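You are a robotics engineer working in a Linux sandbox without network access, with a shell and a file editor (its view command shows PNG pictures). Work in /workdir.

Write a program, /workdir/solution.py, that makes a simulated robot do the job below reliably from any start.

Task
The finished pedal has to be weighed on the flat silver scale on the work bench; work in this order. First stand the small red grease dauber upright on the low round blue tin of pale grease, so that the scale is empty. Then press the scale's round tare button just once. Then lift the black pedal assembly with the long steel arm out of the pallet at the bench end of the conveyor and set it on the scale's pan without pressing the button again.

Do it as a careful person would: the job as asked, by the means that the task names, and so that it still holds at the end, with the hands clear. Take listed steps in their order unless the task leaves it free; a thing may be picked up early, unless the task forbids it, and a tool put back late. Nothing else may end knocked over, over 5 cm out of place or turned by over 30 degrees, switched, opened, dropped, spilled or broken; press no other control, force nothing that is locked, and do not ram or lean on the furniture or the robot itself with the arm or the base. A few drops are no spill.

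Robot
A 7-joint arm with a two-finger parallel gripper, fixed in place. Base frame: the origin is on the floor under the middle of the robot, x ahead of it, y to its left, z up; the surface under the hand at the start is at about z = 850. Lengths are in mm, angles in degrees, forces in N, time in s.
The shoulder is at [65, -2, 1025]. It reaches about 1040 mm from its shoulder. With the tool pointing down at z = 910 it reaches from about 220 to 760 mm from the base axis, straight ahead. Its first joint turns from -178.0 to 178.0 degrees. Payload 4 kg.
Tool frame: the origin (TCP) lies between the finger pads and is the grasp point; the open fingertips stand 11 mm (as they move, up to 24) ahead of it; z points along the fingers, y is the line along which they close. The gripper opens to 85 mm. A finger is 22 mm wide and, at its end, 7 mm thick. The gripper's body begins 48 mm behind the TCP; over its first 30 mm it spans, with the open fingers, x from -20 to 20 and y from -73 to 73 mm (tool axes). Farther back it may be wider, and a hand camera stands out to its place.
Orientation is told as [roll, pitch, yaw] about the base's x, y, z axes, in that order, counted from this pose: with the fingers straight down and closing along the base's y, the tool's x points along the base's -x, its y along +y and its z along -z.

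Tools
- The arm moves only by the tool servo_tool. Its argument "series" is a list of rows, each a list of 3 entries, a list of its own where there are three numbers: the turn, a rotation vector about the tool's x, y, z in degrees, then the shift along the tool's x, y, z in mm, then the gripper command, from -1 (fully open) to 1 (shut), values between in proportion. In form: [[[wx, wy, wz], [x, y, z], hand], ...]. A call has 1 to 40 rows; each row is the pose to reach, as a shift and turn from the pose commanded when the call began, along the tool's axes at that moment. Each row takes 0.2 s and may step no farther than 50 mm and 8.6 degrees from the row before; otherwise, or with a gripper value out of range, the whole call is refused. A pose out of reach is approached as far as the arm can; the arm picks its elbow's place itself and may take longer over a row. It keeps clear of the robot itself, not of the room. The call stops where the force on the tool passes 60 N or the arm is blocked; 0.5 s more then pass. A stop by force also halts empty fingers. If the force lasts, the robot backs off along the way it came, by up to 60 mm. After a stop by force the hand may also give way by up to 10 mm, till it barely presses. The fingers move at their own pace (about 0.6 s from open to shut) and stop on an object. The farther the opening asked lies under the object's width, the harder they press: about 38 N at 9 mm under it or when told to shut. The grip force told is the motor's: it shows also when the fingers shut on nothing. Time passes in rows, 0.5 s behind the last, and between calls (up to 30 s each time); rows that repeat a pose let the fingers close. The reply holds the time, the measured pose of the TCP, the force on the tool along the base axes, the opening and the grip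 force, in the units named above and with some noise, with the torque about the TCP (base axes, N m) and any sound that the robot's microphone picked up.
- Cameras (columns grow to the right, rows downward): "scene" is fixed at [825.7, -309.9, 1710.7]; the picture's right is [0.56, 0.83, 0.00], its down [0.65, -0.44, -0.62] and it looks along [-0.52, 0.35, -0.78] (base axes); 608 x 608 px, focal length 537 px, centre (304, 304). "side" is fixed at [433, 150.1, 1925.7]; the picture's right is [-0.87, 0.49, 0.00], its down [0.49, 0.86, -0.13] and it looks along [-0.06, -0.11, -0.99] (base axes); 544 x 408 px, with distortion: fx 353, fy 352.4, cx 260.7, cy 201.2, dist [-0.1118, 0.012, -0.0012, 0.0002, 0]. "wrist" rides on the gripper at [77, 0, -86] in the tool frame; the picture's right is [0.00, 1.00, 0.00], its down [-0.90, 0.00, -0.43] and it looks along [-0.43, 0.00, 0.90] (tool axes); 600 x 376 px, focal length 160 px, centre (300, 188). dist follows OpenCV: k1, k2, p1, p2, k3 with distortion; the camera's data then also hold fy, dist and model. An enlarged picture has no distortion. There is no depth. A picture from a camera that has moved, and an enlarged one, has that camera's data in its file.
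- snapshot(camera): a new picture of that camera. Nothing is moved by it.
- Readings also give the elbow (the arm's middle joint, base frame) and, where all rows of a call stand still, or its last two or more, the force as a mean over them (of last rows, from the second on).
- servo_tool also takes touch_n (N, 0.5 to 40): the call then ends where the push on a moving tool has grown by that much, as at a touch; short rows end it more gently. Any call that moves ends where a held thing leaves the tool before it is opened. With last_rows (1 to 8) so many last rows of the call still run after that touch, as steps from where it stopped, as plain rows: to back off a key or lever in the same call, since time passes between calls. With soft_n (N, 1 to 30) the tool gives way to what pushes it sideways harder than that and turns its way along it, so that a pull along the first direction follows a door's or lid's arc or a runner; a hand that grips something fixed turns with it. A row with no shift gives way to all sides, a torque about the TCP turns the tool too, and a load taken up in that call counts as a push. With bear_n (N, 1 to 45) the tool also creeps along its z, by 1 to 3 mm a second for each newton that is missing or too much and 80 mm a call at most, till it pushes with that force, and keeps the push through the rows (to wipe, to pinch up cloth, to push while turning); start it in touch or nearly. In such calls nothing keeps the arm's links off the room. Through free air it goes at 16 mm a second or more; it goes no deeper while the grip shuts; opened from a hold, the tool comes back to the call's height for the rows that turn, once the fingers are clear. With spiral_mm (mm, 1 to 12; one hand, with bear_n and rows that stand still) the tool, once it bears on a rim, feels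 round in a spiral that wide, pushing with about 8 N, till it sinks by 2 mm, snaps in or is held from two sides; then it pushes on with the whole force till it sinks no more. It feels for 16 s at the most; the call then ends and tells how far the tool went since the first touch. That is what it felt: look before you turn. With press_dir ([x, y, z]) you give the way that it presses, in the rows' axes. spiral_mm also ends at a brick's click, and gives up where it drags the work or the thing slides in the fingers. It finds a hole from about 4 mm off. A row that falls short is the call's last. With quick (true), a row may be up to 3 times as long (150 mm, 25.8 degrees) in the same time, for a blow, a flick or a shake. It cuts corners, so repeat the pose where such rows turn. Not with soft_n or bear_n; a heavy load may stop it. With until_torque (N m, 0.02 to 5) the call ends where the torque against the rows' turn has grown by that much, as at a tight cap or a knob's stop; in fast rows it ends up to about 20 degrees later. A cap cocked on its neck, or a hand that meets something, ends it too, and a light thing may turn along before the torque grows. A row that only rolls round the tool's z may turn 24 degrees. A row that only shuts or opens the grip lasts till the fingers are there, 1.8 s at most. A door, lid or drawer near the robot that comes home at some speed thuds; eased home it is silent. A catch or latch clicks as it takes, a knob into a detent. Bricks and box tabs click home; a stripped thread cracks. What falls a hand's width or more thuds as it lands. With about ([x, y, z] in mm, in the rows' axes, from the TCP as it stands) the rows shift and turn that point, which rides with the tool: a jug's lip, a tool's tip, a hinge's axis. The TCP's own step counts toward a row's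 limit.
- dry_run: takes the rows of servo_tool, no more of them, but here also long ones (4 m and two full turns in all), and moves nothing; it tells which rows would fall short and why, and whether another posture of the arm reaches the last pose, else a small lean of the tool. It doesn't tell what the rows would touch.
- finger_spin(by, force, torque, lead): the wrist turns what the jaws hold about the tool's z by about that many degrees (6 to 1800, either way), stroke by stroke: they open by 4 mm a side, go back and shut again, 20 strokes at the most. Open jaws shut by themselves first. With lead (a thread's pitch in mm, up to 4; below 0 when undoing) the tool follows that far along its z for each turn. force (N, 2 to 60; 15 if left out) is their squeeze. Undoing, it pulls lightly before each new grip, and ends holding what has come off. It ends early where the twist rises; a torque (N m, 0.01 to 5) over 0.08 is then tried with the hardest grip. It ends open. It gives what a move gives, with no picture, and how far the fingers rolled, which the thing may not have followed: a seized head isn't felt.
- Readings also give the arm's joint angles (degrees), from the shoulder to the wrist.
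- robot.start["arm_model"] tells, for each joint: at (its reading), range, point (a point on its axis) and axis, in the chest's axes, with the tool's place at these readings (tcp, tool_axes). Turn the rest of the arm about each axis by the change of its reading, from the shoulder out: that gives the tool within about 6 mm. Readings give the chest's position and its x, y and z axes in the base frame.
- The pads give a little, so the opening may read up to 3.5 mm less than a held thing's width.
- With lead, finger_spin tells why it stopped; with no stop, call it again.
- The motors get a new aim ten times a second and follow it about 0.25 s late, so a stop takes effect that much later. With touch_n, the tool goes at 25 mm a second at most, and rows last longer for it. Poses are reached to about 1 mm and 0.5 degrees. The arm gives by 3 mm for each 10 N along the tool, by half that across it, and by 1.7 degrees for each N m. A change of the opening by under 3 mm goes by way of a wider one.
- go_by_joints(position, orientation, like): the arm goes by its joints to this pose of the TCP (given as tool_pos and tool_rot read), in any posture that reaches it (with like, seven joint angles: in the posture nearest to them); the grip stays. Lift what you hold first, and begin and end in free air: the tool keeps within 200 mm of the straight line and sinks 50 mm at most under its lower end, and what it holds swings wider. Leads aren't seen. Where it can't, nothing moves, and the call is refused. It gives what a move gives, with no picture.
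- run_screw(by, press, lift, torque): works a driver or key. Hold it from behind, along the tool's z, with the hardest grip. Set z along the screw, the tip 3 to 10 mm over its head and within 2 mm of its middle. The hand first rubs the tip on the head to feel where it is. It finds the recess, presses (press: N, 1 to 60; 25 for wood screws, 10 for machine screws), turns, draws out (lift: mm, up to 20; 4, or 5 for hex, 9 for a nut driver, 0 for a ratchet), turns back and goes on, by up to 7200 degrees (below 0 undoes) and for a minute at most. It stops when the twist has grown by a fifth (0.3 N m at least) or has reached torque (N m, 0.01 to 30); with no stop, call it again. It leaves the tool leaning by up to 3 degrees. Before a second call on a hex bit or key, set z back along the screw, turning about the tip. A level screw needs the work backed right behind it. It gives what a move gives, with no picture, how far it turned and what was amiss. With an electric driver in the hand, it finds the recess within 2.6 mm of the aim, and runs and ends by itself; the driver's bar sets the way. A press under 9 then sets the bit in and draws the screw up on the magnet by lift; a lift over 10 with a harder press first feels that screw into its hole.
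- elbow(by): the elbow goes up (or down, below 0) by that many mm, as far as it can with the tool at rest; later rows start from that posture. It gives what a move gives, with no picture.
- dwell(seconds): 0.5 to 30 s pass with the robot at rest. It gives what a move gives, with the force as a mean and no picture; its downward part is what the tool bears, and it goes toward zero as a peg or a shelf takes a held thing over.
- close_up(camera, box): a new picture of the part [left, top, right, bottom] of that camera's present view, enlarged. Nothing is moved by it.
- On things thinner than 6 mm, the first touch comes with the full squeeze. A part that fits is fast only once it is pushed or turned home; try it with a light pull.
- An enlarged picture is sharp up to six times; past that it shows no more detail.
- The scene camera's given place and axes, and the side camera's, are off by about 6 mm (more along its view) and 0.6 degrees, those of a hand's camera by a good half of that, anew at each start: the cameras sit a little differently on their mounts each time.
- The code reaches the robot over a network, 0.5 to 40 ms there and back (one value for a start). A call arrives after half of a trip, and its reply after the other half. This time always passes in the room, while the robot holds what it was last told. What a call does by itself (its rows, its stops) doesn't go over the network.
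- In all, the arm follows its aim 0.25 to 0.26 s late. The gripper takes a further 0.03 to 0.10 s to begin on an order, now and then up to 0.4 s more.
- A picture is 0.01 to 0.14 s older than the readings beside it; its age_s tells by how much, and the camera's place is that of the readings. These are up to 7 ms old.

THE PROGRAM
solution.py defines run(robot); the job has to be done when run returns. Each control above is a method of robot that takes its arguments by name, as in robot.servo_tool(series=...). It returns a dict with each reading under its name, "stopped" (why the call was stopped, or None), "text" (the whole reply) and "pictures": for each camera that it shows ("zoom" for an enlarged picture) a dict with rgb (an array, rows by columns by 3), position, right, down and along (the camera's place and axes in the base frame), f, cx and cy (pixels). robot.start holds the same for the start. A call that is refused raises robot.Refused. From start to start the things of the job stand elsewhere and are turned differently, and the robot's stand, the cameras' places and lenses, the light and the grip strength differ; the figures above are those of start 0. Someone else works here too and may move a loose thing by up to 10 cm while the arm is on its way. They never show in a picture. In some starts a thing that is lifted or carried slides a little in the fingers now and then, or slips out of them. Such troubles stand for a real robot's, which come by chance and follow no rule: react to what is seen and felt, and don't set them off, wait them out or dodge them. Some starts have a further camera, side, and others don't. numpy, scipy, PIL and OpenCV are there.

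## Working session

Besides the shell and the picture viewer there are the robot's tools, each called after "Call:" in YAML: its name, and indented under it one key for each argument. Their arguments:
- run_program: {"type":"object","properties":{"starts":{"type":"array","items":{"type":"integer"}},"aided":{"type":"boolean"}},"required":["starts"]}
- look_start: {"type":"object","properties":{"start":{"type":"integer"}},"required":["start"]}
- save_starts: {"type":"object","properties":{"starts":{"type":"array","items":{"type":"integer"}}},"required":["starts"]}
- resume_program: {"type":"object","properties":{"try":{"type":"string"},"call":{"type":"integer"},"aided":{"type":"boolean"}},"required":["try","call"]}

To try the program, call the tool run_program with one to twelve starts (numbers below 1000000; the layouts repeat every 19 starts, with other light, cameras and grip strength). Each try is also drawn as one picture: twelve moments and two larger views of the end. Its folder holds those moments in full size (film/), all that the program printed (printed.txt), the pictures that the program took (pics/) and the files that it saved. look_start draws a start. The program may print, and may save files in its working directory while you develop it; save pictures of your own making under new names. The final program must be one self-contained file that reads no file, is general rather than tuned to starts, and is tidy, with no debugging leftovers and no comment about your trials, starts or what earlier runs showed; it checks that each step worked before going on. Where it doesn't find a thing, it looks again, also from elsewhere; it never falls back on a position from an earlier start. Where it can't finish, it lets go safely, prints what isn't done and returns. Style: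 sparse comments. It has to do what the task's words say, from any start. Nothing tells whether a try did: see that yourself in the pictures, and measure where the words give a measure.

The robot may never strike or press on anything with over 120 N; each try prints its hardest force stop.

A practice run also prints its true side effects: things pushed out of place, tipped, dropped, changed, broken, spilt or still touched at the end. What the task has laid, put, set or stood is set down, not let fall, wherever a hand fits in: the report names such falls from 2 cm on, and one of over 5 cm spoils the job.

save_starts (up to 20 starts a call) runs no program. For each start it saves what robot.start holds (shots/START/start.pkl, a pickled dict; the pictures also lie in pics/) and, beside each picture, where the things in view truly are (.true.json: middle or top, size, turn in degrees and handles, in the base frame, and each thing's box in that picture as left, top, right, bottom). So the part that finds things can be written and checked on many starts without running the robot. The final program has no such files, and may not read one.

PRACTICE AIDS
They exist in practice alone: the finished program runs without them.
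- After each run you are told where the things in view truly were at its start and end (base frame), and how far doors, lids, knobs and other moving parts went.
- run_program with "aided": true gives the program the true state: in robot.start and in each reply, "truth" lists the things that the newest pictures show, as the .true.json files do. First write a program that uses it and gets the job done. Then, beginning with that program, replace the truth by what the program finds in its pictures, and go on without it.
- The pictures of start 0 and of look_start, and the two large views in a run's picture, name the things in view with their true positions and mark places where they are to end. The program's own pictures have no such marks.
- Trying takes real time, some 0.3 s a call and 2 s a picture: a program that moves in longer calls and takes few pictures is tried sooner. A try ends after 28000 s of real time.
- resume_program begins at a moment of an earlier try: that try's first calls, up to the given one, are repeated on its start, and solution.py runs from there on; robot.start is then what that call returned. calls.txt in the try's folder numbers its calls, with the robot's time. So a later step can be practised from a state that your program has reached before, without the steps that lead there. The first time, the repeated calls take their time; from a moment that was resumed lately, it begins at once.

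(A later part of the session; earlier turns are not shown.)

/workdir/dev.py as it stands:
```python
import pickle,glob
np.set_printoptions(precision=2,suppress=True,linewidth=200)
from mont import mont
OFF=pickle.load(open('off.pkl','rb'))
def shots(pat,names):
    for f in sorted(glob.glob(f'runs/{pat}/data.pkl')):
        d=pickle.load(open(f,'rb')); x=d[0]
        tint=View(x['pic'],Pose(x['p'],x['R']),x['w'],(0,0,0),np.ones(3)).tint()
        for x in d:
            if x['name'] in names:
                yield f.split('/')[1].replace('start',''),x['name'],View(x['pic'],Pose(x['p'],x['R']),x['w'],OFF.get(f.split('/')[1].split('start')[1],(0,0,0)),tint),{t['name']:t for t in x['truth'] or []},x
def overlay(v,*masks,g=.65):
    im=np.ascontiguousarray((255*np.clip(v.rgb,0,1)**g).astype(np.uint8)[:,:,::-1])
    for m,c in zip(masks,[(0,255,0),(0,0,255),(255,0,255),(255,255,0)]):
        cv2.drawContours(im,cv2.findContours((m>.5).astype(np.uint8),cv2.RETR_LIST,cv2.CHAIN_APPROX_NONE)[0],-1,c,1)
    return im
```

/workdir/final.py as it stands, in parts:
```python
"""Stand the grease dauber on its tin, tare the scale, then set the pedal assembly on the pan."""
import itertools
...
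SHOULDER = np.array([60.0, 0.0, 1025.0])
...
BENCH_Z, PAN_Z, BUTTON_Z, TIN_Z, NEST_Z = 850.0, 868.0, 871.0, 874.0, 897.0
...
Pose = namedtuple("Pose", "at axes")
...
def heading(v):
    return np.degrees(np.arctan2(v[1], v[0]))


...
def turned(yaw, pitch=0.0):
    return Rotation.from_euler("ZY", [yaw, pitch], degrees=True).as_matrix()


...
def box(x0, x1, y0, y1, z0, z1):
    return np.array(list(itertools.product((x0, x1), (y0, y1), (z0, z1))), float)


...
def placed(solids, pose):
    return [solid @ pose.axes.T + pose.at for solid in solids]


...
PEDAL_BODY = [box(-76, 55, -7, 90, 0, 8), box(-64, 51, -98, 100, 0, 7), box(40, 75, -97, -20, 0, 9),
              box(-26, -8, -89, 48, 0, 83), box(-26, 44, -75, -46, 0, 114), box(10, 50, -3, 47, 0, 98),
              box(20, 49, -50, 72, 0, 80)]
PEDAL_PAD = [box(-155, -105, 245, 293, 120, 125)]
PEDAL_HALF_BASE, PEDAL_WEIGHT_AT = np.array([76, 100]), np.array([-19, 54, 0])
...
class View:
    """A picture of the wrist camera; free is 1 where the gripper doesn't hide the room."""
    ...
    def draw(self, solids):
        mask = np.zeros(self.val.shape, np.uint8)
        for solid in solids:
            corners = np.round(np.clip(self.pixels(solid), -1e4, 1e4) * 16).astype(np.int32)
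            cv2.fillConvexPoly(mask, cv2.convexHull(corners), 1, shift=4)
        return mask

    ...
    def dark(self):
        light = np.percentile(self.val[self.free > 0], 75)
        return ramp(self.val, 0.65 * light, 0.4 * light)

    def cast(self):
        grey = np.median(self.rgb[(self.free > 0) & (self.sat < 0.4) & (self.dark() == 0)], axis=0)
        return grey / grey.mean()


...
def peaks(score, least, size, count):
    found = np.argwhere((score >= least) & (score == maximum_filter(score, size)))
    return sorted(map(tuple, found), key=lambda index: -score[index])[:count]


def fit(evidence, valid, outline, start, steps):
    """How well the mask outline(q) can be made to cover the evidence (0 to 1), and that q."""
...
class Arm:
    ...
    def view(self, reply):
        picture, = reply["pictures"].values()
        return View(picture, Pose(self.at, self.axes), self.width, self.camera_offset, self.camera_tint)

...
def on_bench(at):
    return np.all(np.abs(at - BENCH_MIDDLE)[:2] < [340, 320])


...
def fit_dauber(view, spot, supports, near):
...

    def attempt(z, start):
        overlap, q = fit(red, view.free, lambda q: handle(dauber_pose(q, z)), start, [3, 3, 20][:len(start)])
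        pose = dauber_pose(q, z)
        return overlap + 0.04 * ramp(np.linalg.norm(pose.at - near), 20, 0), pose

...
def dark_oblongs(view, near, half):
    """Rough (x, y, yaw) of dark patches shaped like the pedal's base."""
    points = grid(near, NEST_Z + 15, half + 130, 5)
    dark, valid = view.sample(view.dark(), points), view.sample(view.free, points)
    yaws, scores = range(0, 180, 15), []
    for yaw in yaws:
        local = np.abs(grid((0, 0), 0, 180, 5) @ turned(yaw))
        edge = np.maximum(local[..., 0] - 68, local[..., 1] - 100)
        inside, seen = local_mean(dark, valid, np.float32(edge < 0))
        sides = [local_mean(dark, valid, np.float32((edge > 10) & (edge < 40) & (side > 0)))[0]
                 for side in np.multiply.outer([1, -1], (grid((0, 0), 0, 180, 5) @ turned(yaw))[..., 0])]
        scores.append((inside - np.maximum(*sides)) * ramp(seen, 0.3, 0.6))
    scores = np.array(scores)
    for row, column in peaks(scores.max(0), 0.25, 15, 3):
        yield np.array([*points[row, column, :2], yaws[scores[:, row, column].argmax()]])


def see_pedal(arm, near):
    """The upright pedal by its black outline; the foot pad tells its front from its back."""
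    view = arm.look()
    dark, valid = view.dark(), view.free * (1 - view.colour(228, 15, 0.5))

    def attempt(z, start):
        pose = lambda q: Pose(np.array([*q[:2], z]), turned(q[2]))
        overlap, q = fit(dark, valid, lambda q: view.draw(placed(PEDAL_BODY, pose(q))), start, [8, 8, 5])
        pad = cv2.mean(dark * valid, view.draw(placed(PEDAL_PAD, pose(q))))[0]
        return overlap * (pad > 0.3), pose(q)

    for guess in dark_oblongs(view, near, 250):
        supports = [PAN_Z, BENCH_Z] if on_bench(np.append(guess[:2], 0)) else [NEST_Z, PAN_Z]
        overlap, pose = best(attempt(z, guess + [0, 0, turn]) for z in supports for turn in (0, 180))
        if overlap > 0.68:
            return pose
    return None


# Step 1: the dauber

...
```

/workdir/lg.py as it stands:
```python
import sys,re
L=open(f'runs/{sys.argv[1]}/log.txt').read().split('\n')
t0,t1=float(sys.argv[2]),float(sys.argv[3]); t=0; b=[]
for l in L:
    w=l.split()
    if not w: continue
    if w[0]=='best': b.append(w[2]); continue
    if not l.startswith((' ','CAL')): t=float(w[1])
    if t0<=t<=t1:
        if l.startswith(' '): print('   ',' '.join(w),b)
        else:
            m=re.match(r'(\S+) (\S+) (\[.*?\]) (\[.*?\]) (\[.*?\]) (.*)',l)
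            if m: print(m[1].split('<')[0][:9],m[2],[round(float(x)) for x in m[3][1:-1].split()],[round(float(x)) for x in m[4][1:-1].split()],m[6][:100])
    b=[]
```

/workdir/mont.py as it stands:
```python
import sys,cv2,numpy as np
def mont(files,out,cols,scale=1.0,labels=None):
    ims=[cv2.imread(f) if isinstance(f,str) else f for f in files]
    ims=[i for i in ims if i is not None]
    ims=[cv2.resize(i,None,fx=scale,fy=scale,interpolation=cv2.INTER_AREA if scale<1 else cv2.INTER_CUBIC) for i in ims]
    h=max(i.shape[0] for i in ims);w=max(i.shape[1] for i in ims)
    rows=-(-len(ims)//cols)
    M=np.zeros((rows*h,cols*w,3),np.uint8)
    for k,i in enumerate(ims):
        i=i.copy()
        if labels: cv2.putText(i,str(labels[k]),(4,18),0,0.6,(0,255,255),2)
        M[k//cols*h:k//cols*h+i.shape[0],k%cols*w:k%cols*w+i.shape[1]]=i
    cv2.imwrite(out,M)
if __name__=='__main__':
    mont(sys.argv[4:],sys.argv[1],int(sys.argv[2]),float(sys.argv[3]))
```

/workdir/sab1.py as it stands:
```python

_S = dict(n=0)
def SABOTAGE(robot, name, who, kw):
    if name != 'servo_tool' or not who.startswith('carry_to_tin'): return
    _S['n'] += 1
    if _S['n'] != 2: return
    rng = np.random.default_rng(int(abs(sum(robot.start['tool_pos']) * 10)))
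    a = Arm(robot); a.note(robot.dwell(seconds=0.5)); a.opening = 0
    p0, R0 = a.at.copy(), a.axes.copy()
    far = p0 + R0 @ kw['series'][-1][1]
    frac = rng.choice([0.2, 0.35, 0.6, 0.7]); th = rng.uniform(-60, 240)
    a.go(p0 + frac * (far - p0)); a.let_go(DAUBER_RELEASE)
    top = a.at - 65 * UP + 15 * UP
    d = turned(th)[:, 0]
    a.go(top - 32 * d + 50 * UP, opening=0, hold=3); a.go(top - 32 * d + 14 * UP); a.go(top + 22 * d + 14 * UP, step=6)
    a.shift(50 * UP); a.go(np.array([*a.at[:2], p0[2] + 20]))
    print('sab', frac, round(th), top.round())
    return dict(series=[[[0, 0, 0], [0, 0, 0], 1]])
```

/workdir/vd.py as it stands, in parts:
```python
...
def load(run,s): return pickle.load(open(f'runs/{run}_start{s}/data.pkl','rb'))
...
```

View /workdir/v/a.png

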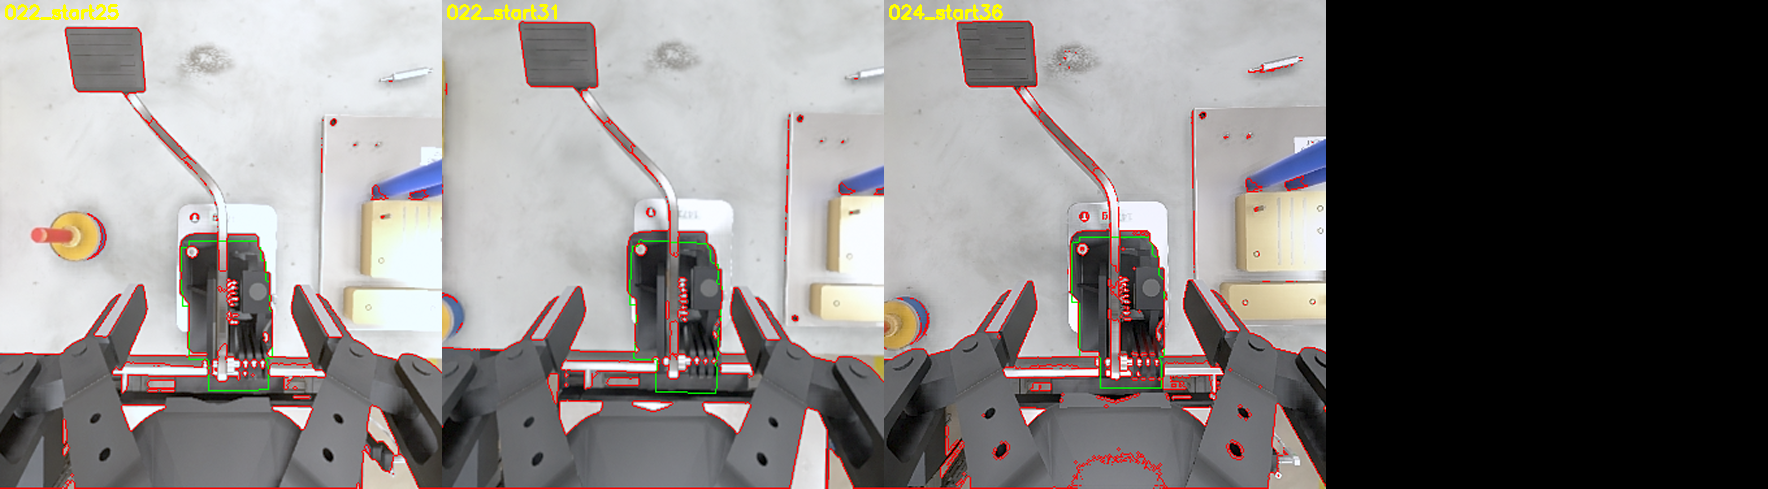

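```bash
cd /workdir && cat > t.py <<'E'
src=open('final.py').read()
exec(src); exec(open('dev.py').read())
G0=dict(globals())
def variant(pad):
    g={}; exec(src.replace("view.draw(placed(PEDAL_BODY, pose(q)))","view.draw(placed(PEDAL_BODY + PEDAL_PAD, pose(q)))").replace("box(-155, -105, 245, 293, 120, 125)",pad),g); return g['see_pedal']
V=[see_pedal,variant("box(-155, -105, 245, 293, 120, 125)")]
E={k:[[] for _ in V] for k in ('far','hover','pan')}; ims=[]
for f in sorted(glob.glob('runs/02[124]*/data.pkl')):
    d=pickle.load(open(f,'rb')); x=d[0]; off=x.get('offset',np.zeros(3))
    tint=View(x['pic'],Pose(x['p'],x['R']),x['w'],off,np.ones(3)).cast()
    X=[x for x in d if x['name'].startswith('see_pedal')]
    for k,x in zip(E,X):
        T={t['name']:t for t in x['truth']}['pedal assembly']; c=np.array(T['centre'])
        v=View(x['pic'],Pose(x['p'],x['R']),x['w'],off,tint)
        class A: look=lambda s:v
        for e,fn in zip(E[k],V):
            p=fn(A(),x['p']); e.append([*(p.at-c+[0,0,58]),(heading(p.axes[:,0])-T['yaw']+360)%360-180] if p else [99]*4)
        if len(ims)<6:
            P=Pose(c-[0,0,58],turned(T['yaw']-180)); ims.append(overlay(v,v.draw(placed(PEDAL_BODY+PEDAL_PAD,P)))[:,130:470])
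for k in E:
    for e in E[k]: e=np.array(e); print(k,e.mean(0),e.min(0),e.max(0))
mont(ims,'v/a.png',3,1.3)
E
python3 t.py
```

```text
far [ 1.66 -1.34  0.    0.54] [ 0.06 -3.72  0.   -0.  ] [2.88 1.62 0.   1.4 ]
far [ 8.59 10.65  7.62  7.49] [-0.7  -0.37  0.   -1.41] [99. 99. 99. 99.]
hover [ 1.29 -1.19  0.    0.31] [-0.18 -2.99  0.   -0.13] [1.92 0.68 0.   1.23]
hover [1.97 1.1  0.   1.37] [-0.6  -6.13  0.   -0.54] [14.12  4.6   0.   12.4 ]
pan [ 1.04 -5.67  0.    0.19] [ -1.28 -20.11   0.    -2.49] [2.28 0.72 0.   1.26]
pan [ 0.67  1.02  0.   -1.15] [-1.17 -3.21  0.   -2.19] [ 2.22  4.35  0.   -0.08]
```

View /workdir/v/a.png

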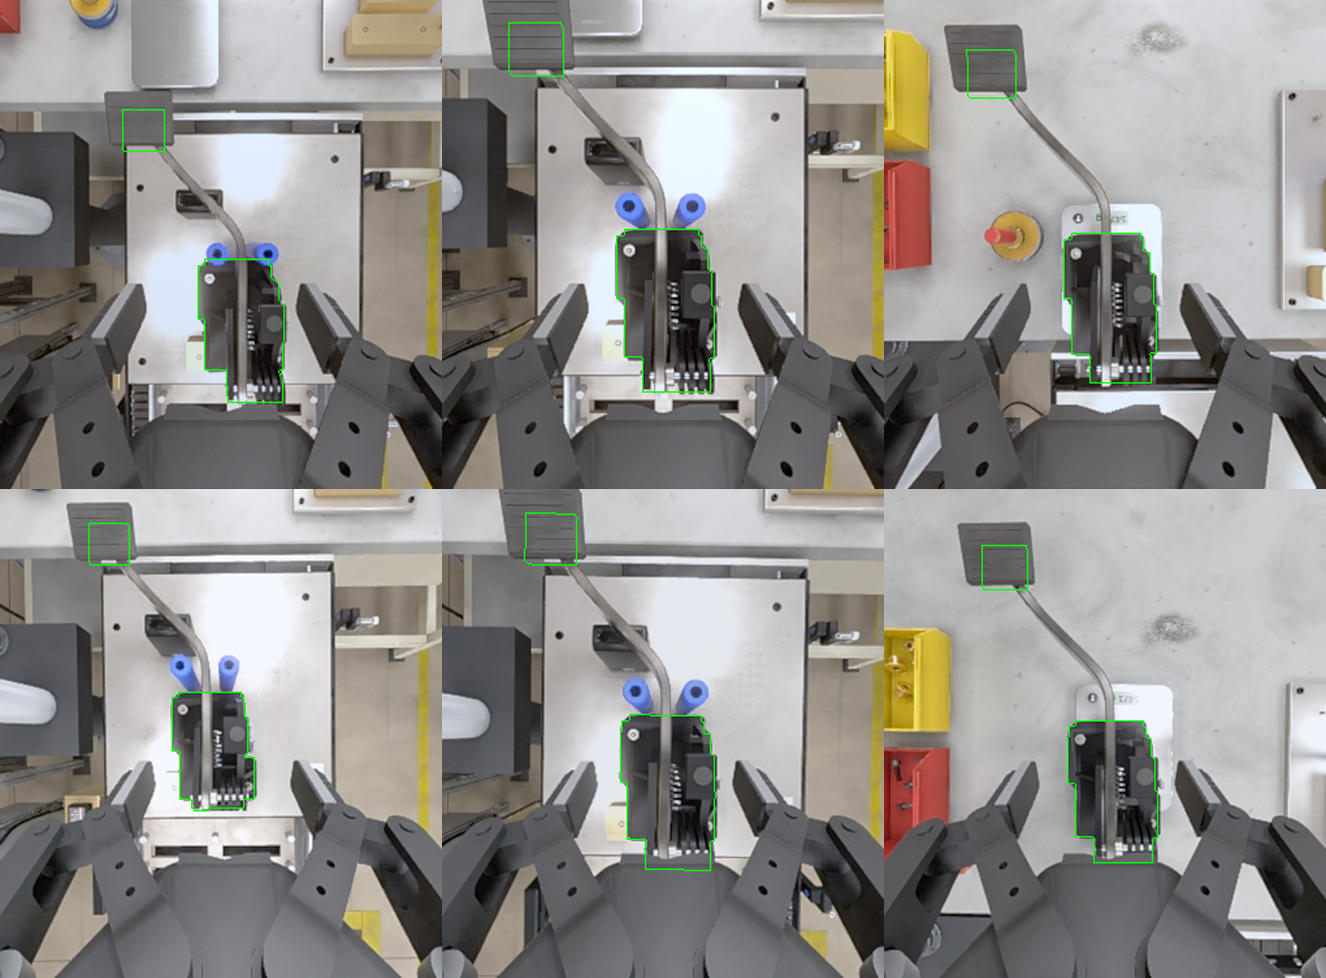

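```bash
cd /workdir && python3 - <<'E'
s=open('final.py').read()
a=s.index('    def attempt(z, start):\n        pose = lambda q: Pose(np.array([*q[:2], z]), turned(q[2]))'); b=s.index('# Step 1')
s=s[:a]+'''    def attempt(shape, z, start):
        pose = lambda q: Pose(np.array([*q[:2], z]), turned(q[2]))
        overlap, q = fit(dark, valid, lambda q: view.draw(placed(shape, pose(q))), start, [8, 8, 5])
        pad = cv2.mean(dark * valid, view.draw(placed(PEDAL_PAD, pose(q))))[0]
        return overlap * (pad > 0.3), pose(q)

    for guess in dark_oblongs(view, near, 250):
        shape, supports = PEDAL_BODY, [NEST_Z, PAN_Z]
        if on_bench(np.append(guess[:2], 0)):
            shape, supports = PEDAL_BODY + PEDAL_PAD, [PAN_Z, BENCH_Z]
        overlap, pose = best(attempt(shape, z, guess + [0, 0, turn]) for z in supports for turn in (0, 180))
        if overlap > 0.68:
            return pose
    return None


'''+s[b:]
open('final.py','w').write(s)
E
cat > t.py <<'E'
src=open('final.py').read()
exec(src); exec(open('dev.py').read())
from multiprocessing import Pool
def one(f):
    d=pickle.load(open(f,'rb')); x=d[0]; off=x.get('offset',OFF.get(f.split('/')[1].split('start')[1],np.zeros(3)))
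    tint=View(x['pic'],Pose(x['p'],x['R']),x['w'],off,np.ones(3)).cast(); out=[]
    global best
    b0=best; sc=[]
    def b(s):
        s=list(s); r=b0(s); sc.append(sorted([x[0] for x in s])[::-1]); return r
    best=b
    for x in d:
        if 'pedal' not in x['name'] or x['pic']['f']>170 or x['w']<60 or not x['truth']: continue
        T={t['name']:t for t in x['truth']}.get('pedal assembly')
        if not T: continue
        c=np.array(T['centre']); v=View(x['pic'],Pose(x['p'],x['R']),x['w'],off,tint)
        class A: look=lambda s:v
        sc.clear(); p=see_pedal(A(),x['p']); P=Pose(c-[0,0,58],turned(T['yaw']-180))
        pad=cv2.mean(v.dark(), v.draw(placed(PEDAL_PAD, P)))[0]
        out.append((f[5:16],x['name'][:12],c[2]<940,pad,sc[-1][0] if sc else 0,*([*(p.at-P.at),(heading(p.axes[:,0])-T['yaw']+360)%360-180] if p else [99]*4)))
    best=b0
    return out
R=sum(Pool(8).map(one,sorted(glob.glob('runs/*/data.pkl'))),[])
for b in (False,True):
    e=np.array([r[3:] for r in R if r[2]==b and r[-1]!=99]); print(b,len(e),e.min(0),e.max(0),np.sort(e[:,0])[:6],np.sort(e[:,1])[:6])
for r in R:
    if r[-1]==99 or r[3]<0.6: print(r)
E
python3 t.py; nproc
```

```text
2multiprocessing.pool.RemoteTraceback: 
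"""
Traceback (most recent call last):
  File "/workdir/t.py", line 5, in one
    d=pickle.load(open(f,'rb')); x=d[0]; off=x.get('offset',OFF.get(f.split('/')[1].split('start')[1],np.zeros(3)))
                                   ~^^^
IndexError: list index out of range
"""

The above exception was the direct cause of the following exception:

Traceback (most recent call last):
  File "/workdir/t.py", line 23, in <module>
    R=sum(Pool(8).map(one,sorted(glob.glob('runs/*/data.pkl'))),[])
          ~~~~~~~~~~~^^^^^^^^^^^^^^^^^^^^^^^^^^^^^^^^^^^^^^^^^^
IndexError: list index out of range
```

```bash
cd /workdir && python3 - <<'E'
s=open('t.py').read()
s=s.replace("d=pickle.load(open(f,'rb')); x=d[0];","d=pickle.load(open(f,'rb'))\n    if not d or 'w' not in d[0]: return []\n    x=d[0];").replace("Pool(8)","Pool(2)").replace("runs/*/data.pkl","runs/0[12]*/data.pkl")
open('t.py','w').write(s)
E
timeout 560 python3 t.py
```

```text
False 88 [   0.      0.68 -342.47  -57.75  -29.   -178.17] [  1.     0.91   6.92 214.11   0.   141.83] [0. 0. 0. 0. 0. 0.] [0.68 0.68 0.69 0.7  0.71 0.71]
True 30 [ 0.85  0.73 -1.49 -3.27  0.   -2.19] [ 0.96  0.84  2.22  6.26  0.   -0.08] [0.85 0.85 0.85 0.86 0.86 0.86] [0.73 0.74 0.74 0.74 0.74 0.74]
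('010_start0/', 'pedal_far', np.False_, 0.0, np.float32(0.7699007), np.float64(-4.5766967370318525), np.float64(5.174960572998714), np.float64(-29.0), np.float64(1.0354918095035544))
('010_start1/', 'pedal_far', np.False_, 0.0, np.float32(0.76953804), np.float64(2.352983183013407), np.float64(2.6131696078401774), np.float64(-29.0), np.float64(-0.4793111586990051))
('010_start10', 'pedal_far', np.False_, 0.0, np.float32(0.7546767), np.float64(-3.6163841461823267), np.float64(5.296368186626069), np.float64(-29.0), np.float64(4.200763043126784))
('010_start14', 'pedal_far', np.False_, 0.0, np.float32(0.77982426), np.float64(6.916707066479944), np.float64(1.9774205661323379), np.float64(-29.0), np.float64(0.6755489144904061))
('010_start15', 'pedal_far', np.False_, 0.0, np.float32(0.7681511), np.float64(1.0992173166918064), np.float64(2.392082564198091), np.float64(-29.0), np.float64(-0.3354549823028208))
('010_start2/', 'pedal_far', np.False_, 0.0, np.float32(0.7974896), np.float64(3.378918743997815), np.float64(6.803273866054511), np.float64(-29.0), np.float64(2.0486324619449476))
('010_start3/', 'pedal_far', np.False_, 0.0, np.float32(0.7625428), np.float64(1.1540131918042107), np.float64(4.902424192919341), np.float64(-29.0), np.float64(0.43514951001216673))
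('010_start5/', 'pedal_far', np.False_, 0.0, np.float32(0.7791106), np.float64(5.92792268112737), np.float64(-0.7600171968891232), np.float64(-29.0), np.float64(0.6721106151124161))
('010_start6/', 'pedal_far', np.False_, 0.0, np.float32(0.8020054), np.float64(1.883038903405236), np.float64(1.9756547458087823), np.float64(-29.0), np.float64(-1.2378419829906875))
('010_start7/', 'pedal_far', np.False_, 0.0, np.float32(0.7728062), np.float64(-1.7066256754728784), np.float64(0.9514038259205506), np.float64(-29.0), np.float64(2.535792478518175))
('010_start8/', 'pedal_far', np.False_, 0.0, np.float32(0.7725548), np.float64(0.45904970101764775), np.float64(2.3271223688590226), np.float64(-29.0), np.float64(-0.1569112697854962))
('010_start9/', 'pedal_far', np.False_, 0.0, np.float32(0.76246095), np.float64(6.872765599849117), np.float64(1.6010583633853628), np.float64(-29.0), np.float64(3.6947208796899247))
('013_start19', 'pedal_far', np.False_, 0.0, np.float32(0.79034597), np.float64(3.356956905895345), np.float64(2.163906250062581), np.float64(-29.0), np.float64(-0.022938538720552515))
('013_start20', 'pedal_far', np.False_, 0.0, np.float32(0.69637007), np.float64(-342.4650449444834), np.float64(64.15857563326429), np.float64(-29.0), np.float64(-126.74076789803325))
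('013_start21', 'pedal_far', np.False_, 0.0, np.float32(0.682438), np.float64(-315.9130322450525), np.float64(-23.866444810897278), np.float64(0.0), np.float64(-96.27222449558627))
('013_start22', 'pedal_far', np.False_, 0.0, np.float32(0.0), 99, 99, 99, 99)
('013_start23', 'pedal_far', np.False_, 0.0, np.float32(0.7561482), np.float64(0.5495381991941031), np.float64(0.7513983476727191), np.float64(-29.0), np.float64(-1.5144818543255099))
('013_start24', 'pedal_far', np.False_, 0.0, np.float32(0.6816774), np.float64(-319.4433606620501), np.float64(214.11329825430522), np.float64(-29.0), np.float64(125.92464823660089))
('013_start25', 'pedal_far', np.False_, 0.0, np.float32(0.78670835), np.float64(0.88443925296815), np.float64(1.9477730872343102), np.float64(-29.0), np.float64(-2.2352621339830137))
('013_start26', 'pedal_far', np.False_, 0.0, np.float32(0.6362486), 99, 99, 99, 99)
('013_start27', 'pedal_far', np.False_, 0.0, np.float32(0.62598044), 99, 99, 99, 99)
('013_start28', 'pedal_far', np.False_, 0.0, np.float32(0.78948545), np.float64(-0.9608187779781474), np.float64(5.396828801903695), np.float64(-29.0), np.float64(3.5831787547177214))
('013_start29', 'pedal_far', np.False_, 0.0, np.float32(0.76629865), np.float64(-0.18275983033333887), np.float64(4.938752510347456), np.float64(-29.0), np.float64(0.4889941841663301))
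('013_start30', 'pedal_far', np.False_, 0.0, np.float32(0.8232887), np.float64(-1.6121280263824929), np.float64(4.155283425453163), np.float64(-29.0), np.float64(3.0193904191989986))
('015_start21', 'pedal_far', np.False_, 0.0, np.float32(0.0), 99, 99, 99, 99)
('015_start21', 'pedal_near', np.False_, 0.0, np.float32(0.74061793), np.float64(0.8271760926306797), np.float64(-9.308429982408668), np.float64(-29.0), np.float64(-6.868545027553921))
('015_start23', 'pedal_far', np.False_, 0.0, np.float32(0.7620126), np.float64(2.5008366197988607), np.float64(0.20249985711019747), np.float64(-29.0), np.float64(-0.5178259495027362))
('015_start23', 'pedal_near', np.False_, 0.0, np.float32(0.7496873), np.float64(2.680583541863143), np.float64(-2.765294171653906), np.float64(-29.0), np.float64(-2.5976851388266198))
('015_start25', 'pedal_far', np.False_, 0.0, np.float32(0.7920867), np.float64(0.8721322320119498), np.float64(2.802738588237048), np.float64(-29.0), np.float64(-1.43341659583254))
('015_start25', 'pedal_near', np.False_, 0.0, np.float32(0.73473525), np.float64(2.05344694987366), np.float64(-8.080510560639254), np.float64(-29.0), np.float64(-5.850254904857138))
('015_start29', 'pedal_far', np.False_, 0.0, np.float32(0.74805605), np.float64(-331.65443383262846), np.float64(213.44632515712522), np.float64(-29.0), np.float64(-126.11330918891082))
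('015_start29', 'pedal_near', np.False_, 0.0, np.float32(0.7278879), np.float64(3.060589351640033), np.float64(-1.2507383169062791), np.float64(-29.0), np.float64(-5.5487886318460085))
('015_start30', 'pedal_far', np.False_, 0.0, np.float32(0.83447903), np.float64(-2.7124245676429837), np.float64(3.445354976558491), np.float64(-29.0), np.float64(2.830861370361049))
('015_start30', 'pedal_near', np.False_, 0.0, np.float32(0.7442329), np.float64(-3.3587835420582905), np.float64(1.6287067202662229), np.float64(-29.0), np.float64(-0.6792681911950353))
('015_start31', 'pedal_far', np.False_, 0.0, np.float32(0.7096558), np.float64(-278.5962577063523), np.float64(190.66072939192063), np.float64(0.0), np.float64(141.8321547333519))
('015_start31', 'pedal_near', np.False_, 0.0, np.float32(0.74828583), np.float64(2.137433559181545), np.float64(-2.15264156204546), np.float64(-29.0), np.float64(-4.600053700546027))
('015_start32', 'pedal_far', np.False_, 0.0, np.float32(0.76328427), np.float64(4.5973779621892845), np.float64(4.289284418664209), np.float64(-29.0), np.float64(2.6047734583985687))
('015_start32', 'pedal_near', np.False_, 0.0, np.float32(0.74866146), np.float64(1.9561826735794057), np.float64(0.6977056298227637), np.float64(-29.0), np.float64(-5.249289117358131))
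('015_start34', 'pedal_far', np.False_, 0.0, np.float32(0.7726508), np.float64(4.725843605522641), np.float64(2.215309451684192), np.float64(-29.0), np.float64(-0.9707042661338505))
('015_start34', 'pedal_near', np.False_, 0.0, np.float32(0.7315706), np.float64(2.1478332995808387), np.float64(2.9545280730049512), np.float64(-29.0), np.float64(-4.697787297124904))
('015_start36', 'pedal_far', np.False_, 0.0, np.float32(0.67139035), 99, 99, 99, 99)
('015_start36', 'pedal_near', np.False_, 0.0, np.float32(0.74046034), np.float64(4.757611474112878), np.float64(-0.43129059386120616), np.float64(-29.0), np.float64(-4.5410290611160065))
('015_start37', 'pedal_far', np.False_, 0.0, np.float32(0.77067655), np.float64(1.479608769155675), np.float64(-0.26665607875219166), np.float64(-29.0), np.float64(-0.6397676916698174))
('015_start37', 'pedal_near', np.False_, 0.0, np.float32(0.74376565), np.float64(2.9634864429755226), np.float64(-11.324005019244453), np.float64(-29.0), np.float64(-5.930527612221709))
('018_start40', 'pedal', np.False_, 0.0, np.float32(0.78977185), np.float64(6.353891648573153), np.float64(4.665741227806365), np.float64(-29.0), np.float64(0.01314267367837374))
('018_start40', 'pedal', np.False_, 0.0, np.float32(0.6892424), np.float64(-311.5183345290986), np.float64(164.20435828180103), np.float64(-29.0), np.float64(-104.17507702159065))
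('018_start40', 'pedal', np.False_, 0.0, np.float32(0.0), 99, 99, 99, 99)
('018_start40', 'pedal', np.False_, 0.0, np.float32(0.0), 99, 99, 99, 99)
('018_start40', 'pedal', np.False_, 0.0, np.float32(0.7087442), np.float64(-260.15132477703577), np.float64(-57.751131152537994), np.float64(0.0), np.float64(-178.17458685486702))
('018_start40', 'pedal', np.False_, 0.0, np.float32(0.0), 99, 99, 99, 99)
('019_start22', 'pedal_far', np.False_, 0.0, np.float32(0.7404436), np.float64(-313.14562685183637), np.float64(163.97024079484555), np.float64(-29.0), np.float64(101.28547051654954))
('019_start25', 'pedal_far', np.False_, 0.0, np.float32(0.7404786), np.float64(-309.63976435934154), np.float64(181.74813535723794), np.float64(-29.0), np.float64(112.84215472573612))
('019_start28', 'pedal_far', np.False_, 0.0, np.float32(0.7409877), np.float64(-318.398501652808), np.float64(170.93284015176226), np.float64(-29.0), np.float64(107.12418123137786))
('019_start31', 'pedal_far', np.False_, 0.0, np.float32(0.78405595), np.float64(-319.48888199545337), np.float64(177.57395615797938), np.float64(-29.0), np.float64(115.88636281962528))
('019_start32', 'pedal_far', np.False_, 0.0, np.float32(0.738238), np.float64(-306.4095173031019), np.float64(188.39572587753764), np.float64(-29.0), np.float64(119.49491279254505))
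('019_start34', 'pedal_far', np.False_, 0.0, np.float32(0.7797104), np.float64(-326.79637568239593), np.float64(177.0984528809443), np.float64(-29.0), np.float64(114.61009361046177))
('019_start35', 'pedal_far', np.False_, 0.0, np.float32(0.6797993), 99, 99, 99, 99)
```

```bash
cd /workdir && python3 - <<'E'
s=open('final.py').read()
a='''    for row, column in peaks(scores.max(0), 0.25, 15, 3):
'''
b='''    off_robot = np.linalg.norm((points - SHOULDER)[..., :2], axis=-1) > 350
    for row, column in peaks(scores.max(0) * off_robot, 0.25, 15, 3):
'''
assert a in s
open('final.py','w').write(s.replace(a,b))
E
sed -i 's#runs/0\[12\]\*/data.pkl#runs/02*/data.pkl#' t.py; timeout 560 python3 t.py | cut -c1-250 | head; cat final.py harness.py sab1.py > solution.py
```

```text
False 32 [ 0.79  0.75 -0.18 -3.72  0.   -0.53] [0.94 0.91 2.88 1.62 0.   1.4 ] [0.79 0.79 0.81 0.81 0.84 0.85] [0.75 0.78 0.79 0.8  0.81 0.81]
True 30 [ 0.85  0.73 -1.49 -3.27  0.   -2.19] [ 0.96  0.84  2.22  6.26  0.   -0.08] [0.85 0.85 0.85 0.86 0.86 0.86] [0.73 0.74 0.74 0.74 0.74 0.74]
```

Call:
run_program:
  starts: [3,5,9,10,13,18]
  aided: true

```text
start 3: the program ran to its end; ended at 120 s after 102 calls; force stops 0; side effects: none; picture: runs/025_start3/film.png
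truly, at the start (base frame, mm): grease dauber middle [411.0, 421.0, 903.0], turned -84.0 degrees; grease tin middle [291.0, 532.0, 862.0], turned 126.0 degrees; parts scale tare button middle [395.0, 482.0, 869.0], slid to -0.0 (shut 0.0, open 2.0); pedal assembly middle [575.0, -148.0, 955.0], turned 180.0 degrees; parts scale pan top [450.0, 378.0, 868.0], turned 180.0 degrees; pedal arm middle [522.0, -16.0, 992.0], turned to -0.0 degrees (shut 0.0, open 13.0); black block middle [507.0, 47.0, 918.0], turned 180.0 degrees; parts scale middle [450.0, 396.0, 859.0], turned 180.0 degrees
truly, at the end (base frame, mm): grease dauber middle [239.0, 556.0, 909.0], turned -82.0 degrees; grease tin middle [241.0, 553.0, 862.0], turned 124.0 degrees; parts scale tare button middle [396.0, 483.0, 869.0], slid to -0.0 (shut 0.0, open 2.0); pedal assembly middle [451.0, 359.0, 926.0], turned 180.0 degrees; parts scale pan top [450.0, 378.0, 868.0], turned 180.0 degrees; pedal arm middle [398.0, 491.0, 963.0], turned to -0.0 degrees (shut 0.0, open 13.0); parts scale middle [450.0, 396.0, 859.0], turned 180.0 degrees; black block middle [507.0, 47.0, 918.0], turned 180.0 degrees; cap screw middle [115.0, 491.0, 859.0], turned -12.0 degrees; parts bin middle [80.0, 490.0, 885.0], turned -180.0 degrees; cap screw middle [92.0, 529.0, 859.0], turned -70.0 degrees; cap screw middle [97.0, 553.0, 859.0], turned -82.0 degrees
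truly, parts that move: parts scale tare button slides from 0 (shut) to 2 (open) mm: -0 at the start, -0 to 1.6 on the way, -0 at the end; pedal arm turns from 0 (shut) to 13 (open) degrees: -0 at the start, -0 to -0 on the way, -0 at the end
sab 0.6 29 [338. 488. 920.]

start 5: the program ran to its end; ended at 179 s after 147 calls; force stops 0; side effects: none; picture: runs/025_start5/film.png
truly, at the start (base frame, mm): grease dauber middle [449.0, 460.0, 903.0], turned 21.0 degrees; grease tin middle [321.0, 285.0, 862.0], turned 141.0 degrees; parts scale tare button middle [445.0, 593.0, 869.0], slid to -0.0 (shut 0.0, open 2.0); pedal assembly middle [625.0, -198.0, 955.0], turned 180.0 degrees; parts scale pan top [500.0, 489.0, 868.0], turned 180.0 degrees; black block middle [557.0, -3.0, 918.0], turned 180.0 degrees; pedal arm middle [572.0, -66.0, 992.0], turned to -0.0 degrees (shut 0.0, open 13.0)
truly, at the end (base frame, mm): grease dauber middle [320.0, 283.0, 909.0], turned 32.0 degrees; grease tin middle [321.0, 285.0, 862.0], turned 141.0 degrees; parts scale tare button middle [445.0, 593.0, 869.0], slid to -0.0 (shut 0.0, open 2.0); pedal assembly middle [501.0, 466.0, 926.0], turned -180.0 degrees; parts scale pan top [500.0, 489.0, 868.0], turned 180.0 degrees; pedal arm middle [447.0, 597.0, 963.0], turned to -0.0 degrees (shut 0.0, open 13.0); parts scale middle [500.0, 507.0, 859.0], turned 180.0 degrees; cap screw middle [165.0, 441.0, 859.0], turned -12.0 degrees; cap screw middle [148.0, 503.0, 859.0], turned -82.0 degrees; pivot bush middle [166.0, 628.0, 864.0], turned 139.0 degrees; cap screw middle [143.0, 479.0, 859.0], turned -70.0 degrees; parts bin middle [130.0, 440.0, 885.0], turned 180.0 degrees; cap screw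 middle [132.0, 464.0, 859.0], turned 112.0 degrees; parts bin middle [130.0, 640.0, 885.0], turned 180.0 degrees
truly, parts that move: parts scale tare button slides from 0 (shut) to 2 (open) mm: -0 at the start, -0 to 2 on the way, -0 at the end; pedal arm turns from 0 (shut) to 13 (open) degrees: -0 at the start, -0 to -0 on the way, -0 at the end; line direction switch turns from -40 (shut) to 40 (open) degrees: -40 at the start, -40 to -40 on the way, -40 at the end
sab 0.2 96 [479. 437. 939.]

start 9: the program ran to its end; ended at 129 s after 112 calls; force stops 0; side effects: none; picture: runs/025_start9/film.png
truly, at the start (base frame, mm): grease dauber middle [443.0, 435.0, 903.0], turned 17.0 degrees; grease tin middle [235.0, 675.0, 862.0], turned -144.0 degrees; parts scale tare button middle [395.0, 577.0, 869.0], slid to -0.0 (shut 0.0, open 2.0); pedal assembly middle [575.0, -148.0, 955.0], turned 180.0 degrees; parts scale pan top [450.0, 473.0, 868.0], turned 180.0 degrees; pedal arm middle [522.0, -16.0, 992.0], turned to -0.0 degrees (shut 0.0, open 13.0); black block middle [507.0, 47.0, 918.0], turned 180.0 degrees; fixture pallet middle [585.0, -50.0, 921.0], turned 180.0 degrees
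truly, at the end (base frame, mm): grease dauber middle [235.0, 676.0, 909.0], turned 60.0 degrees; grease tin middle [235.0, 675.0, 862.0], turned -144.0 degrees; parts scale tare button middle [395.0, 577.0, 869.0], slid to -0.0 (shut 0.0, open 2.0); pedal assembly middle [449.0, 452.0, 926.0], turned -180.0 degrees; parts scale pan top [450.0, 473.0, 868.0], turned 180.0 degrees; pedal arm middle [396.0, 584.0, 963.0], turned to -0.0 degrees (shut 0.0, open 13.0); parts scale middle [450.0, 491.0, 859.0], turned 180.0 degrees; cap screw middle [98.0, 553.0, 859.0], turned -82.0 degrees; cap screw middle [93.0, 529.0, 859.0], turned -70.0 degrees; parts bin middle [80.0, 490.0, 885.0], turned 180.0 degrees; cap screw middle [82.0, 514.0, 859.0], turned 112.0 degrees
truly, parts that move: parts scale tare button slides from 0 (shut) to 2 (open) mm: -0 at the start, -0 to 1.4 on the way, -0 at the end; pedal arm turns from 0 (shut) to 13 (open) degrees: -0 at the start, -0 to -0 on the way, -0 at the end
sab 0.7 74 [312. 615. 920.]

start 10: the program ran to its end; ended at 195 s after 140 calls; force stops 0; side effects: none; picture: runs/025_start10/film.png
truly, at the start (base frame, mm): grease dauber middle [573.0, 475.0, 903.0], turned -116.0 degrees; grease tin middle [223.0, 485.0, 862.0], turned 101.0 degrees; parts scale tare button middle [563.0, 516.0, 869.0], slid to -0.0 (shut 0.0, open 2.0); pedal assembly middle [575.0, -148.0, 955.0], turned 180.0 degrees; parts scale pan top [618.0, 412.0, 868.0], turned 180.0 degrees; parts bin middle [80.0, 490.0, 885.0], turned -180.0 degrees; cap screw middle [115.0, 491.0, 859.0], turned -12.0 degrees; cap screw middle [69.0, 471.0, 859.0], turned 98.0 degrees; cap screw middle [81.0, 514.0, 859.0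], turned 112.0 degrees; line direction switch middle [-75.0, 500.0, 947.0], turned to -40.0 degrees (shut -40.0, open 40.0); cap screw middle [92.0, 529.0, 859.0], turned -70.0 degrees; cap screw middle [97.0, 553.0, 859.0], turned -82.0 degrees; cap screw middle [46.0, 533.0, 859.0], turned 4.0 degrees
truly, at the end (base frame, mm): grease dauber middle [224.0, 484.0, 909.0], turned -20.0 degrees; grease tin middle [223.0, 485.0, 862.0], turned 101.0 degrees; parts scale tare button middle [563.0, 516.0, 869.0], slid to -0.0 (shut 0.0, open 2.0); pedal assembly middle [591.0, 394.0, 926.0], turned -179.0 degrees; parts scale pan top [618.0, 412.0, 868.0], turned 180.0 degrees; pedal arm middle [537.0, 525.0, 963.0], turned to -0.0 degrees (shut 0.0, open 13.0); parts scale middle [618.0, 430.0, 859.0], turned 180.0 degrees; black block middle [507.0, 47.0, 918.0], turned -180.0 degrees
truly, parts that move: parts scale tare button slides from 0 (shut) to 2 (open) mm: -0 at the start, -0 to 1.3 on the way, -0 at the end; line direction switch turns from -40 (shut) to 40 (open) degrees: -40 at the start, -40 to -40 on the way, -40 at the end; far belt button slides from 0 (shut) to 4 (open) mm: -0 at the start, -0 to -0 on the way, -0 at the end; pedal arm turns from 0 (shut) to 13 (open) degrees: -0 at the start, -0 to -0 on the way, -0 at the end
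sab 0.35 106 [460. 480. 969.]

start 13: the program ran to its end; ended at 126 s after 115 calls; force stops 0; side effects: none; picture: runs/025_start13/film.png
truly, at the start (base frame, mm): grease dauber middle [398.0, 438.0, 903.0], turned -35.0 degrees; grease tin middle [225.0, 331.0, 862.0], turned -172.0 degrees; parts scale tare button middle [364.0, 516.0, 869.0], slid to -0.0 (shut 0.0, open 2.0); pedal assembly middle [575.0, -148.0, 955.0], turned 180.0 degrees; parts scale pan top [419.0, 412.0, 868.0], turned 180.0 degrees; parts bin middle [80.0, 490.0, 885.0], turned 180.0 degrees; cap screw middle [115.0, 491.0, 859.0], turned -12.0 degrees; cap screw middle [69.0, 471.0, 859.0], turned 98.0 degrees; cap screw middle [82.0, 514.0, 859.0], turned 112.0 degrees; line direction switch middle [-75.0, 500.0, 947.0], turned to -40.0 degrees (shut -40.0, open 40.0); cap screw middle [93.0, 529.0, 859.0], turned -70.0 degrees; cap screw middle [98.0, 553.0, 859.0], turned -82.0 degrees; cap screw middle [46.0, 533.0, 859.0], turned 4.0 degrees; parts scale middle [419.0, 430.0, 859.0], turned 180.0 degrees
truly, at the end (base frame, mm): grease dauber middle [223.0, 331.0, 909.0], turned -42.0 degrees; grease tin middle [225.0, 331.0, 862.0], turned -172.0 degrees; parts scale tare button middle [364.0, 516.0, 869.0], slid to -0.0 (shut 0.0, open 2.0); pedal assembly middle [418.0, 387.0, 926.0], turned -179.0 degrees; parts scale pan top [419.0, 412.0, 868.0], turned 180.0 degrees; pedal arm middle [363.0, 518.0, 963.0], turned to -0.0 degrees (shut 0.0, open 13.0); parts scale middle [419.0, 430.0, 859.0], turned 180.0 degrees; parts bin middle [80.0, 490.0, 885.0], turned 180.0 degrees; cap screw middle [82.0, 514.0, 859.0], turned 112.0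 degrees; cap screw middle [69.0, 471.0, 859.0], turned 98.0 degrees
truly, parts that move: parts scale tare button slides from 0 (shut) to 2 (open) mm: -0 at the start, -0 to 1.5 on the way, -0 at the end; line direction switch turns from -40 (shut) to 40 (open) degrees: -40 at the start, -40 to -40 on the way, -40 at the end; pedal arm turns from 0 (shut) to 13 (open) degrees: -0 at the start, -0 to -0 on the way, -0 at the end
sab 0.6 214 [294. 374. 922.]

start 18: the program ran to its end; ended at 197 s after 142 calls; force stops 0; side effects: none; picture: runs/025_start18/film.png
truly, at the start (base frame, mm): grease dauber middle [506.0, 478.0, 903.0], turned 94.0 degrees; grease tin middle [247.0, 515.0, 862.0], turned -101.0 degrees; parts scale tare button middle [451.0, 516.0, 869.0], slid to -0.0 (shut 0.0, open 2.0); pedal assembly middle [575.0, -148.0, 955.0], turned 180.0 degrees; parts scale pan top [506.0, 412.0, 868.0], turned 180.0 degrees; pedal arm middle [522.0, -16.0, 992.0], turned to -0.0 degrees (shut 0.0, open 13.0); black block middle [507.0, 47.0, 918.0], turned 180.0 degrees; fixture pallet middle [585.0, -50.0, 921.0], turned 180.0 degrees
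truly, at the end (base frame, mm): grease dauber middle [247.0, 517.0, 909.0], turned -175.0 degrees; grease tin middle [247.0, 515.0, 862.0], turned -101.0 degrees; parts scale tare button middle [451.0, 516.0, 869.0], slid to -0.0 (shut 0.0, open 2.0); pedal assembly middle [506.0, 389.0, 926.0], turned -179.0 degrees; parts scale pan top [506.0, 412.0, 868.0], turned 180.0 degrees; pedal arm middle [451.0, 520.0, 963.0], turned to -0.0 degrees (shut 0.0, open 13.0); parts scale middle [506.0, 430.0, 859.0], turned 180.0 degrees; black block middle [507.0, 47.0, 918.0], turned 180.0 degrees
truly, parts that move: parts scale tare button slides from 0 (shut) to 2 (open) mm: -0 at the start, -0 to 1.5 on the way, -0 at the end; pedal arm turns from 0 (shut) to 13 (open) degrees: -0 at the start, -0 to -0 on the way, -0 at the end; line direction switch turns from -40 (shut) to 40 (open) degrees: -40 at the start, -40 to -40 on the way, -40 at the end
sab 0.2 80 [490. 438. 937.]
```

```bash
cd /workdir && python3 rs.py 025 | cut -c1-520; python3 lg.py 025_start3 8 50 | cut -c1-140
```

```text
== runs/025_start10 sab 0.35 106 [460. 480. 969.]
CAL [ 0.   4.5 -4.3] t1.0(3,-1) d0.97(5,1) d1.02(1,0) d1.03(0,0) d0.87(14,4) t0.0(NONE) t0.0(NONE) t1.0(2,-1) t1.0(2,1) d(NONE) d0.96(18,32) s0.8(0,-1) d0.98(14,32) d0.98(14,33) d0.93(35,4) d0.96(39,5) d0.9(41,4) [slide carry_to_ t=111.6 [13, 1, -12] tilt 97] [slide carry_to_ t=116.3 [-14, 1, -11] tilt 1] t0.64(NONE) t1.0(2,-1) d0.89(2,-1) s0.86(0,-1) s0.35(-0,-1) p0.83(3,-5) p0.84(2,-4) [slide carry_to_ t=176.6 [8, -48, -41] tilt 1] f-0.0 s0.05(NONE) p0.77(0,2) f0.89 draws 5
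== runs/025_start13 sab 0.6 214 [294. 374. 922.]
CAL [ 7.3 -1.7  4.3] t1.0(1,0) d0.98(1,1) d1.02(1,-0) d1.02(1,-0) d1.02(1,-0) t1.0(1,0) t1.0(1,0) d0.98(1,-0) d1.02(1,-0) d0.99(-0,0) d0.98(-0,0) d1.02(0,0) d1.02(1,0) d1.02(1,0) t0.82(2,0) t0.92(2,0) d0.94(1,1) s0.87(-0,-0) s0.81(-0,-0) p0.82(3,-0) p0.79(2,0) [slide carry_to_ t=104.0 [8, -52, -44] tilt 3] [slide carry_to_ t=106.0 [7, -51, -47] tilt 5] [slide carry_to_ t=110.5 [8, -49, -52] tilt 8] f-0.03 s0.17(NONE) [slide carry_to_ t=115.0 [8, -50, -59] tilt 8] p0.74(1,3) f0.97 draws 6
== runs/025_start18 sab 0.2 80 [490. 438. 937.]
CAL [ 1.6 -4.3  2.5] t0.99(-1,1) d0.97(-1,-0) d1.02(-0,-0) d(NONE) d0.99(-0,-0) d1.02(-0,-0) d1.02(-0,-0) d1.0(-0,-1) t0.0(NONE) t0.0(NONE) t0.99(-1,1) t0.99(-0,1) d(NONE) d0.95(-2,-35) s0.83(-1,-1) d0.99(-1,-35) d0.98(-1,-36) d0.95(34,8) d0.98(35,8) d0.96(36,8) [slide carry_to_ t=118.2 [19, 4, -12] tilt 97] [slide carry_to_ t=121.9 [-14, 2, -18] tilt 0] t0.8(-0,-0) d0.91(-0,-0) s0.84(-1,-1) s0.9(-1,-1) p0.85(1,0) p0.83(1,0) f0.36 p0.75(1,-0) f0.66 draws 5
== runs/025_start3 sab 0.6 29 [338. 488. 920.]
CAL [-0.7  2.  -0.6] t1.0(-0,1) d0.99(-0,0) d1.02(-1,0) d1.02(0,0) d1.02(0,0) t1.0(-2,2) t1.0(-1,2) d0.99(0,-0) d1.03(-0,-0) d1.03(0,-0) d1.02(1,-0) t0.83(0,-0) t0.92(0,1) d0.89(0,1) s0.93(-1,-0) s0.91(-1,-0) p0.84(2,-2) p0.85(2,-2) f0.34 p0.78(1,2) f0.74 draws 5
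== runs/025_start5 sab 0.2 96 [479. 437. 939.]
CAL [ 3.5 -2.  -4.3] t1.0(2,-3) d0.97(0,-1) d1.02(0,-1) d0.98(1,1) d0.98(1,0) d1.02(0,0) d1.02(0,0) d1.01(1,0) t0.0(NONE) t0.0(NONE) t1.0(2,-3) t1.0(1,-1) d(NONE) d0.98(0,-0) d1.02(0,-0) d1.02(0,0) d1.02(1,0) [slide carry_to_ t=69.2 [-1, 0, -24] tilt 0] t0.83(1,-1) t0.93(1,-1) d0.92(1,0) s0.17(NONE) s0.74(-1,-2) s0.75(-1,-1) p0.83(2,1) p0.82(2,-1) [slide draw_off_ t=120.1 [6, -50, -50] tilt 0] 
  !!let_go<weigh_pedal 128.6 [ 617.9 -144.8 1116.9] [-0.6  0.4 -0.6] [-0.01, -0.03, 0.03] 17.1 ['out of reach, approached as far as the arm can: '] J[-31, 53, -33, 18, 2, 118
 p0.82(-2,-4) p0.83(-2,-4) [slide draw_off_ t=147.8 [7, -51, -34] tilt 0] [slide carry_to_ t=164.8 [6, -51, -42] tilt 1] f0.31 p0.79(0,2) f0.78 draws 10
== runs/025_start9 sab 0.7 74 [312. 615. 920.]
CAL [ 1.9 -1.8 -1.5] t1.0(-2,0) d0.99(1,-0) d1.01(0,-0) d0.98(0,1) d0.98(-0,0) d1.02(-0,0) d1.02(-0,0) d1.01(0,1) t0.96(-1,1) t0.96(-1,0) d0.98(0,-0) d1.02(0,-0) d1.02(0,-0) d1.01(0,0) t0.83(1,1) t0.91(1,0) d0.92(0,-0) s0.86(-2,-2) s0.98(-1,-1) p0.87(2,-2) p0.86(2,-2) f0.36 p0.8(1,1) f0.74 draws 5
take_daub 9.7 [410, 422, 923] [0, 0, 0] 55.8  
    see_dauber 12 [411.4 421.4 868. ] yaw 0.0 up 1.00 ERR [0.4 0.4] 0.2s ['1.02']
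take_daub 11.7 [411, 422, 923] [0, 0, 0] 21.4   REL [  0.4   0.2 -20.1] 0
carry_to_ 13.0 [411, 421, 954] [0, 0, 0] 21.4   REL [ -0.1  -0.1 -19.9] 0
carry_to_ 32.1 [358, 500, 974] [0, 0, 0] 0.0  
    see_tin 14 [239. 555.2 874. ] ERR [-2. 2.2] 0.2s ['1.0', '1.0']
let_go 34.0 [358, 500, 974] [0, 0, 0] 56.6  
let_go 35.7 [358, 501, 1038] [0, 1, 0] 56.6  
    see_tin 16 [240. 555.2 874. ] ERR [-1. 2.2] 0.2s ['1.0', '1.0']
    see_dauber 18 [338. 499.9 850. ] yaw 0.0 up 1.00 ERR [ 0. -0.1] 0.2s ['0.99']
approach 37.3 [340, 499, 1015] [0, -1, 1] 56.6  
    see_dauber 20 [337.8 499.7 850. ] yaw 0.0 up 1.00 ERR [-0.2 -0.3] 0.2s ['1.03']
take_daub 39.1 [337, 499, 954] [0, 0, 0] 56.6  
    see_dauber 22 [338.1 499.7 850. ] yaw 0.0 up 1.00 ERR [ 0.1 -0.3] 0.2s ['1.03']
take_daub 40.8 [338, 500, 906] [-1, 0, 0] 56.6  
    see_dauber 24 [338.6 499.7 850. ] yaw 0.0 up 1.00 ERR [ 0.6 -0.3] 0.2s ['1.02']
take_daub 42.8 [338, 500, 907] [0, 0, 1] 22.1   REL [ -0.4  -0.3 -21.7] 0
carry_to_ 44.5 [338, 500, 954] [0, 0, -1] 22.1   REL [  0.2  -0.2 -21.6] 0
carry_to_ 46.7 [240, 556, 954] [0, 0, 0] 22.1   REL [ -0.4  -0.7 -21.9] 0
    see_tin 26 [241. 552.8 874. ] ERR [ 0. -0.2] 0.2s ['0.83', '0.83']
let_go 49.8 [239, 556, 931] [0, 0, 2] 22.1 ['stopped in row 12: the force on the tool changed'] J[68, 43, -9, 65, 7, 73, 146] REL [ -0.3  
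```

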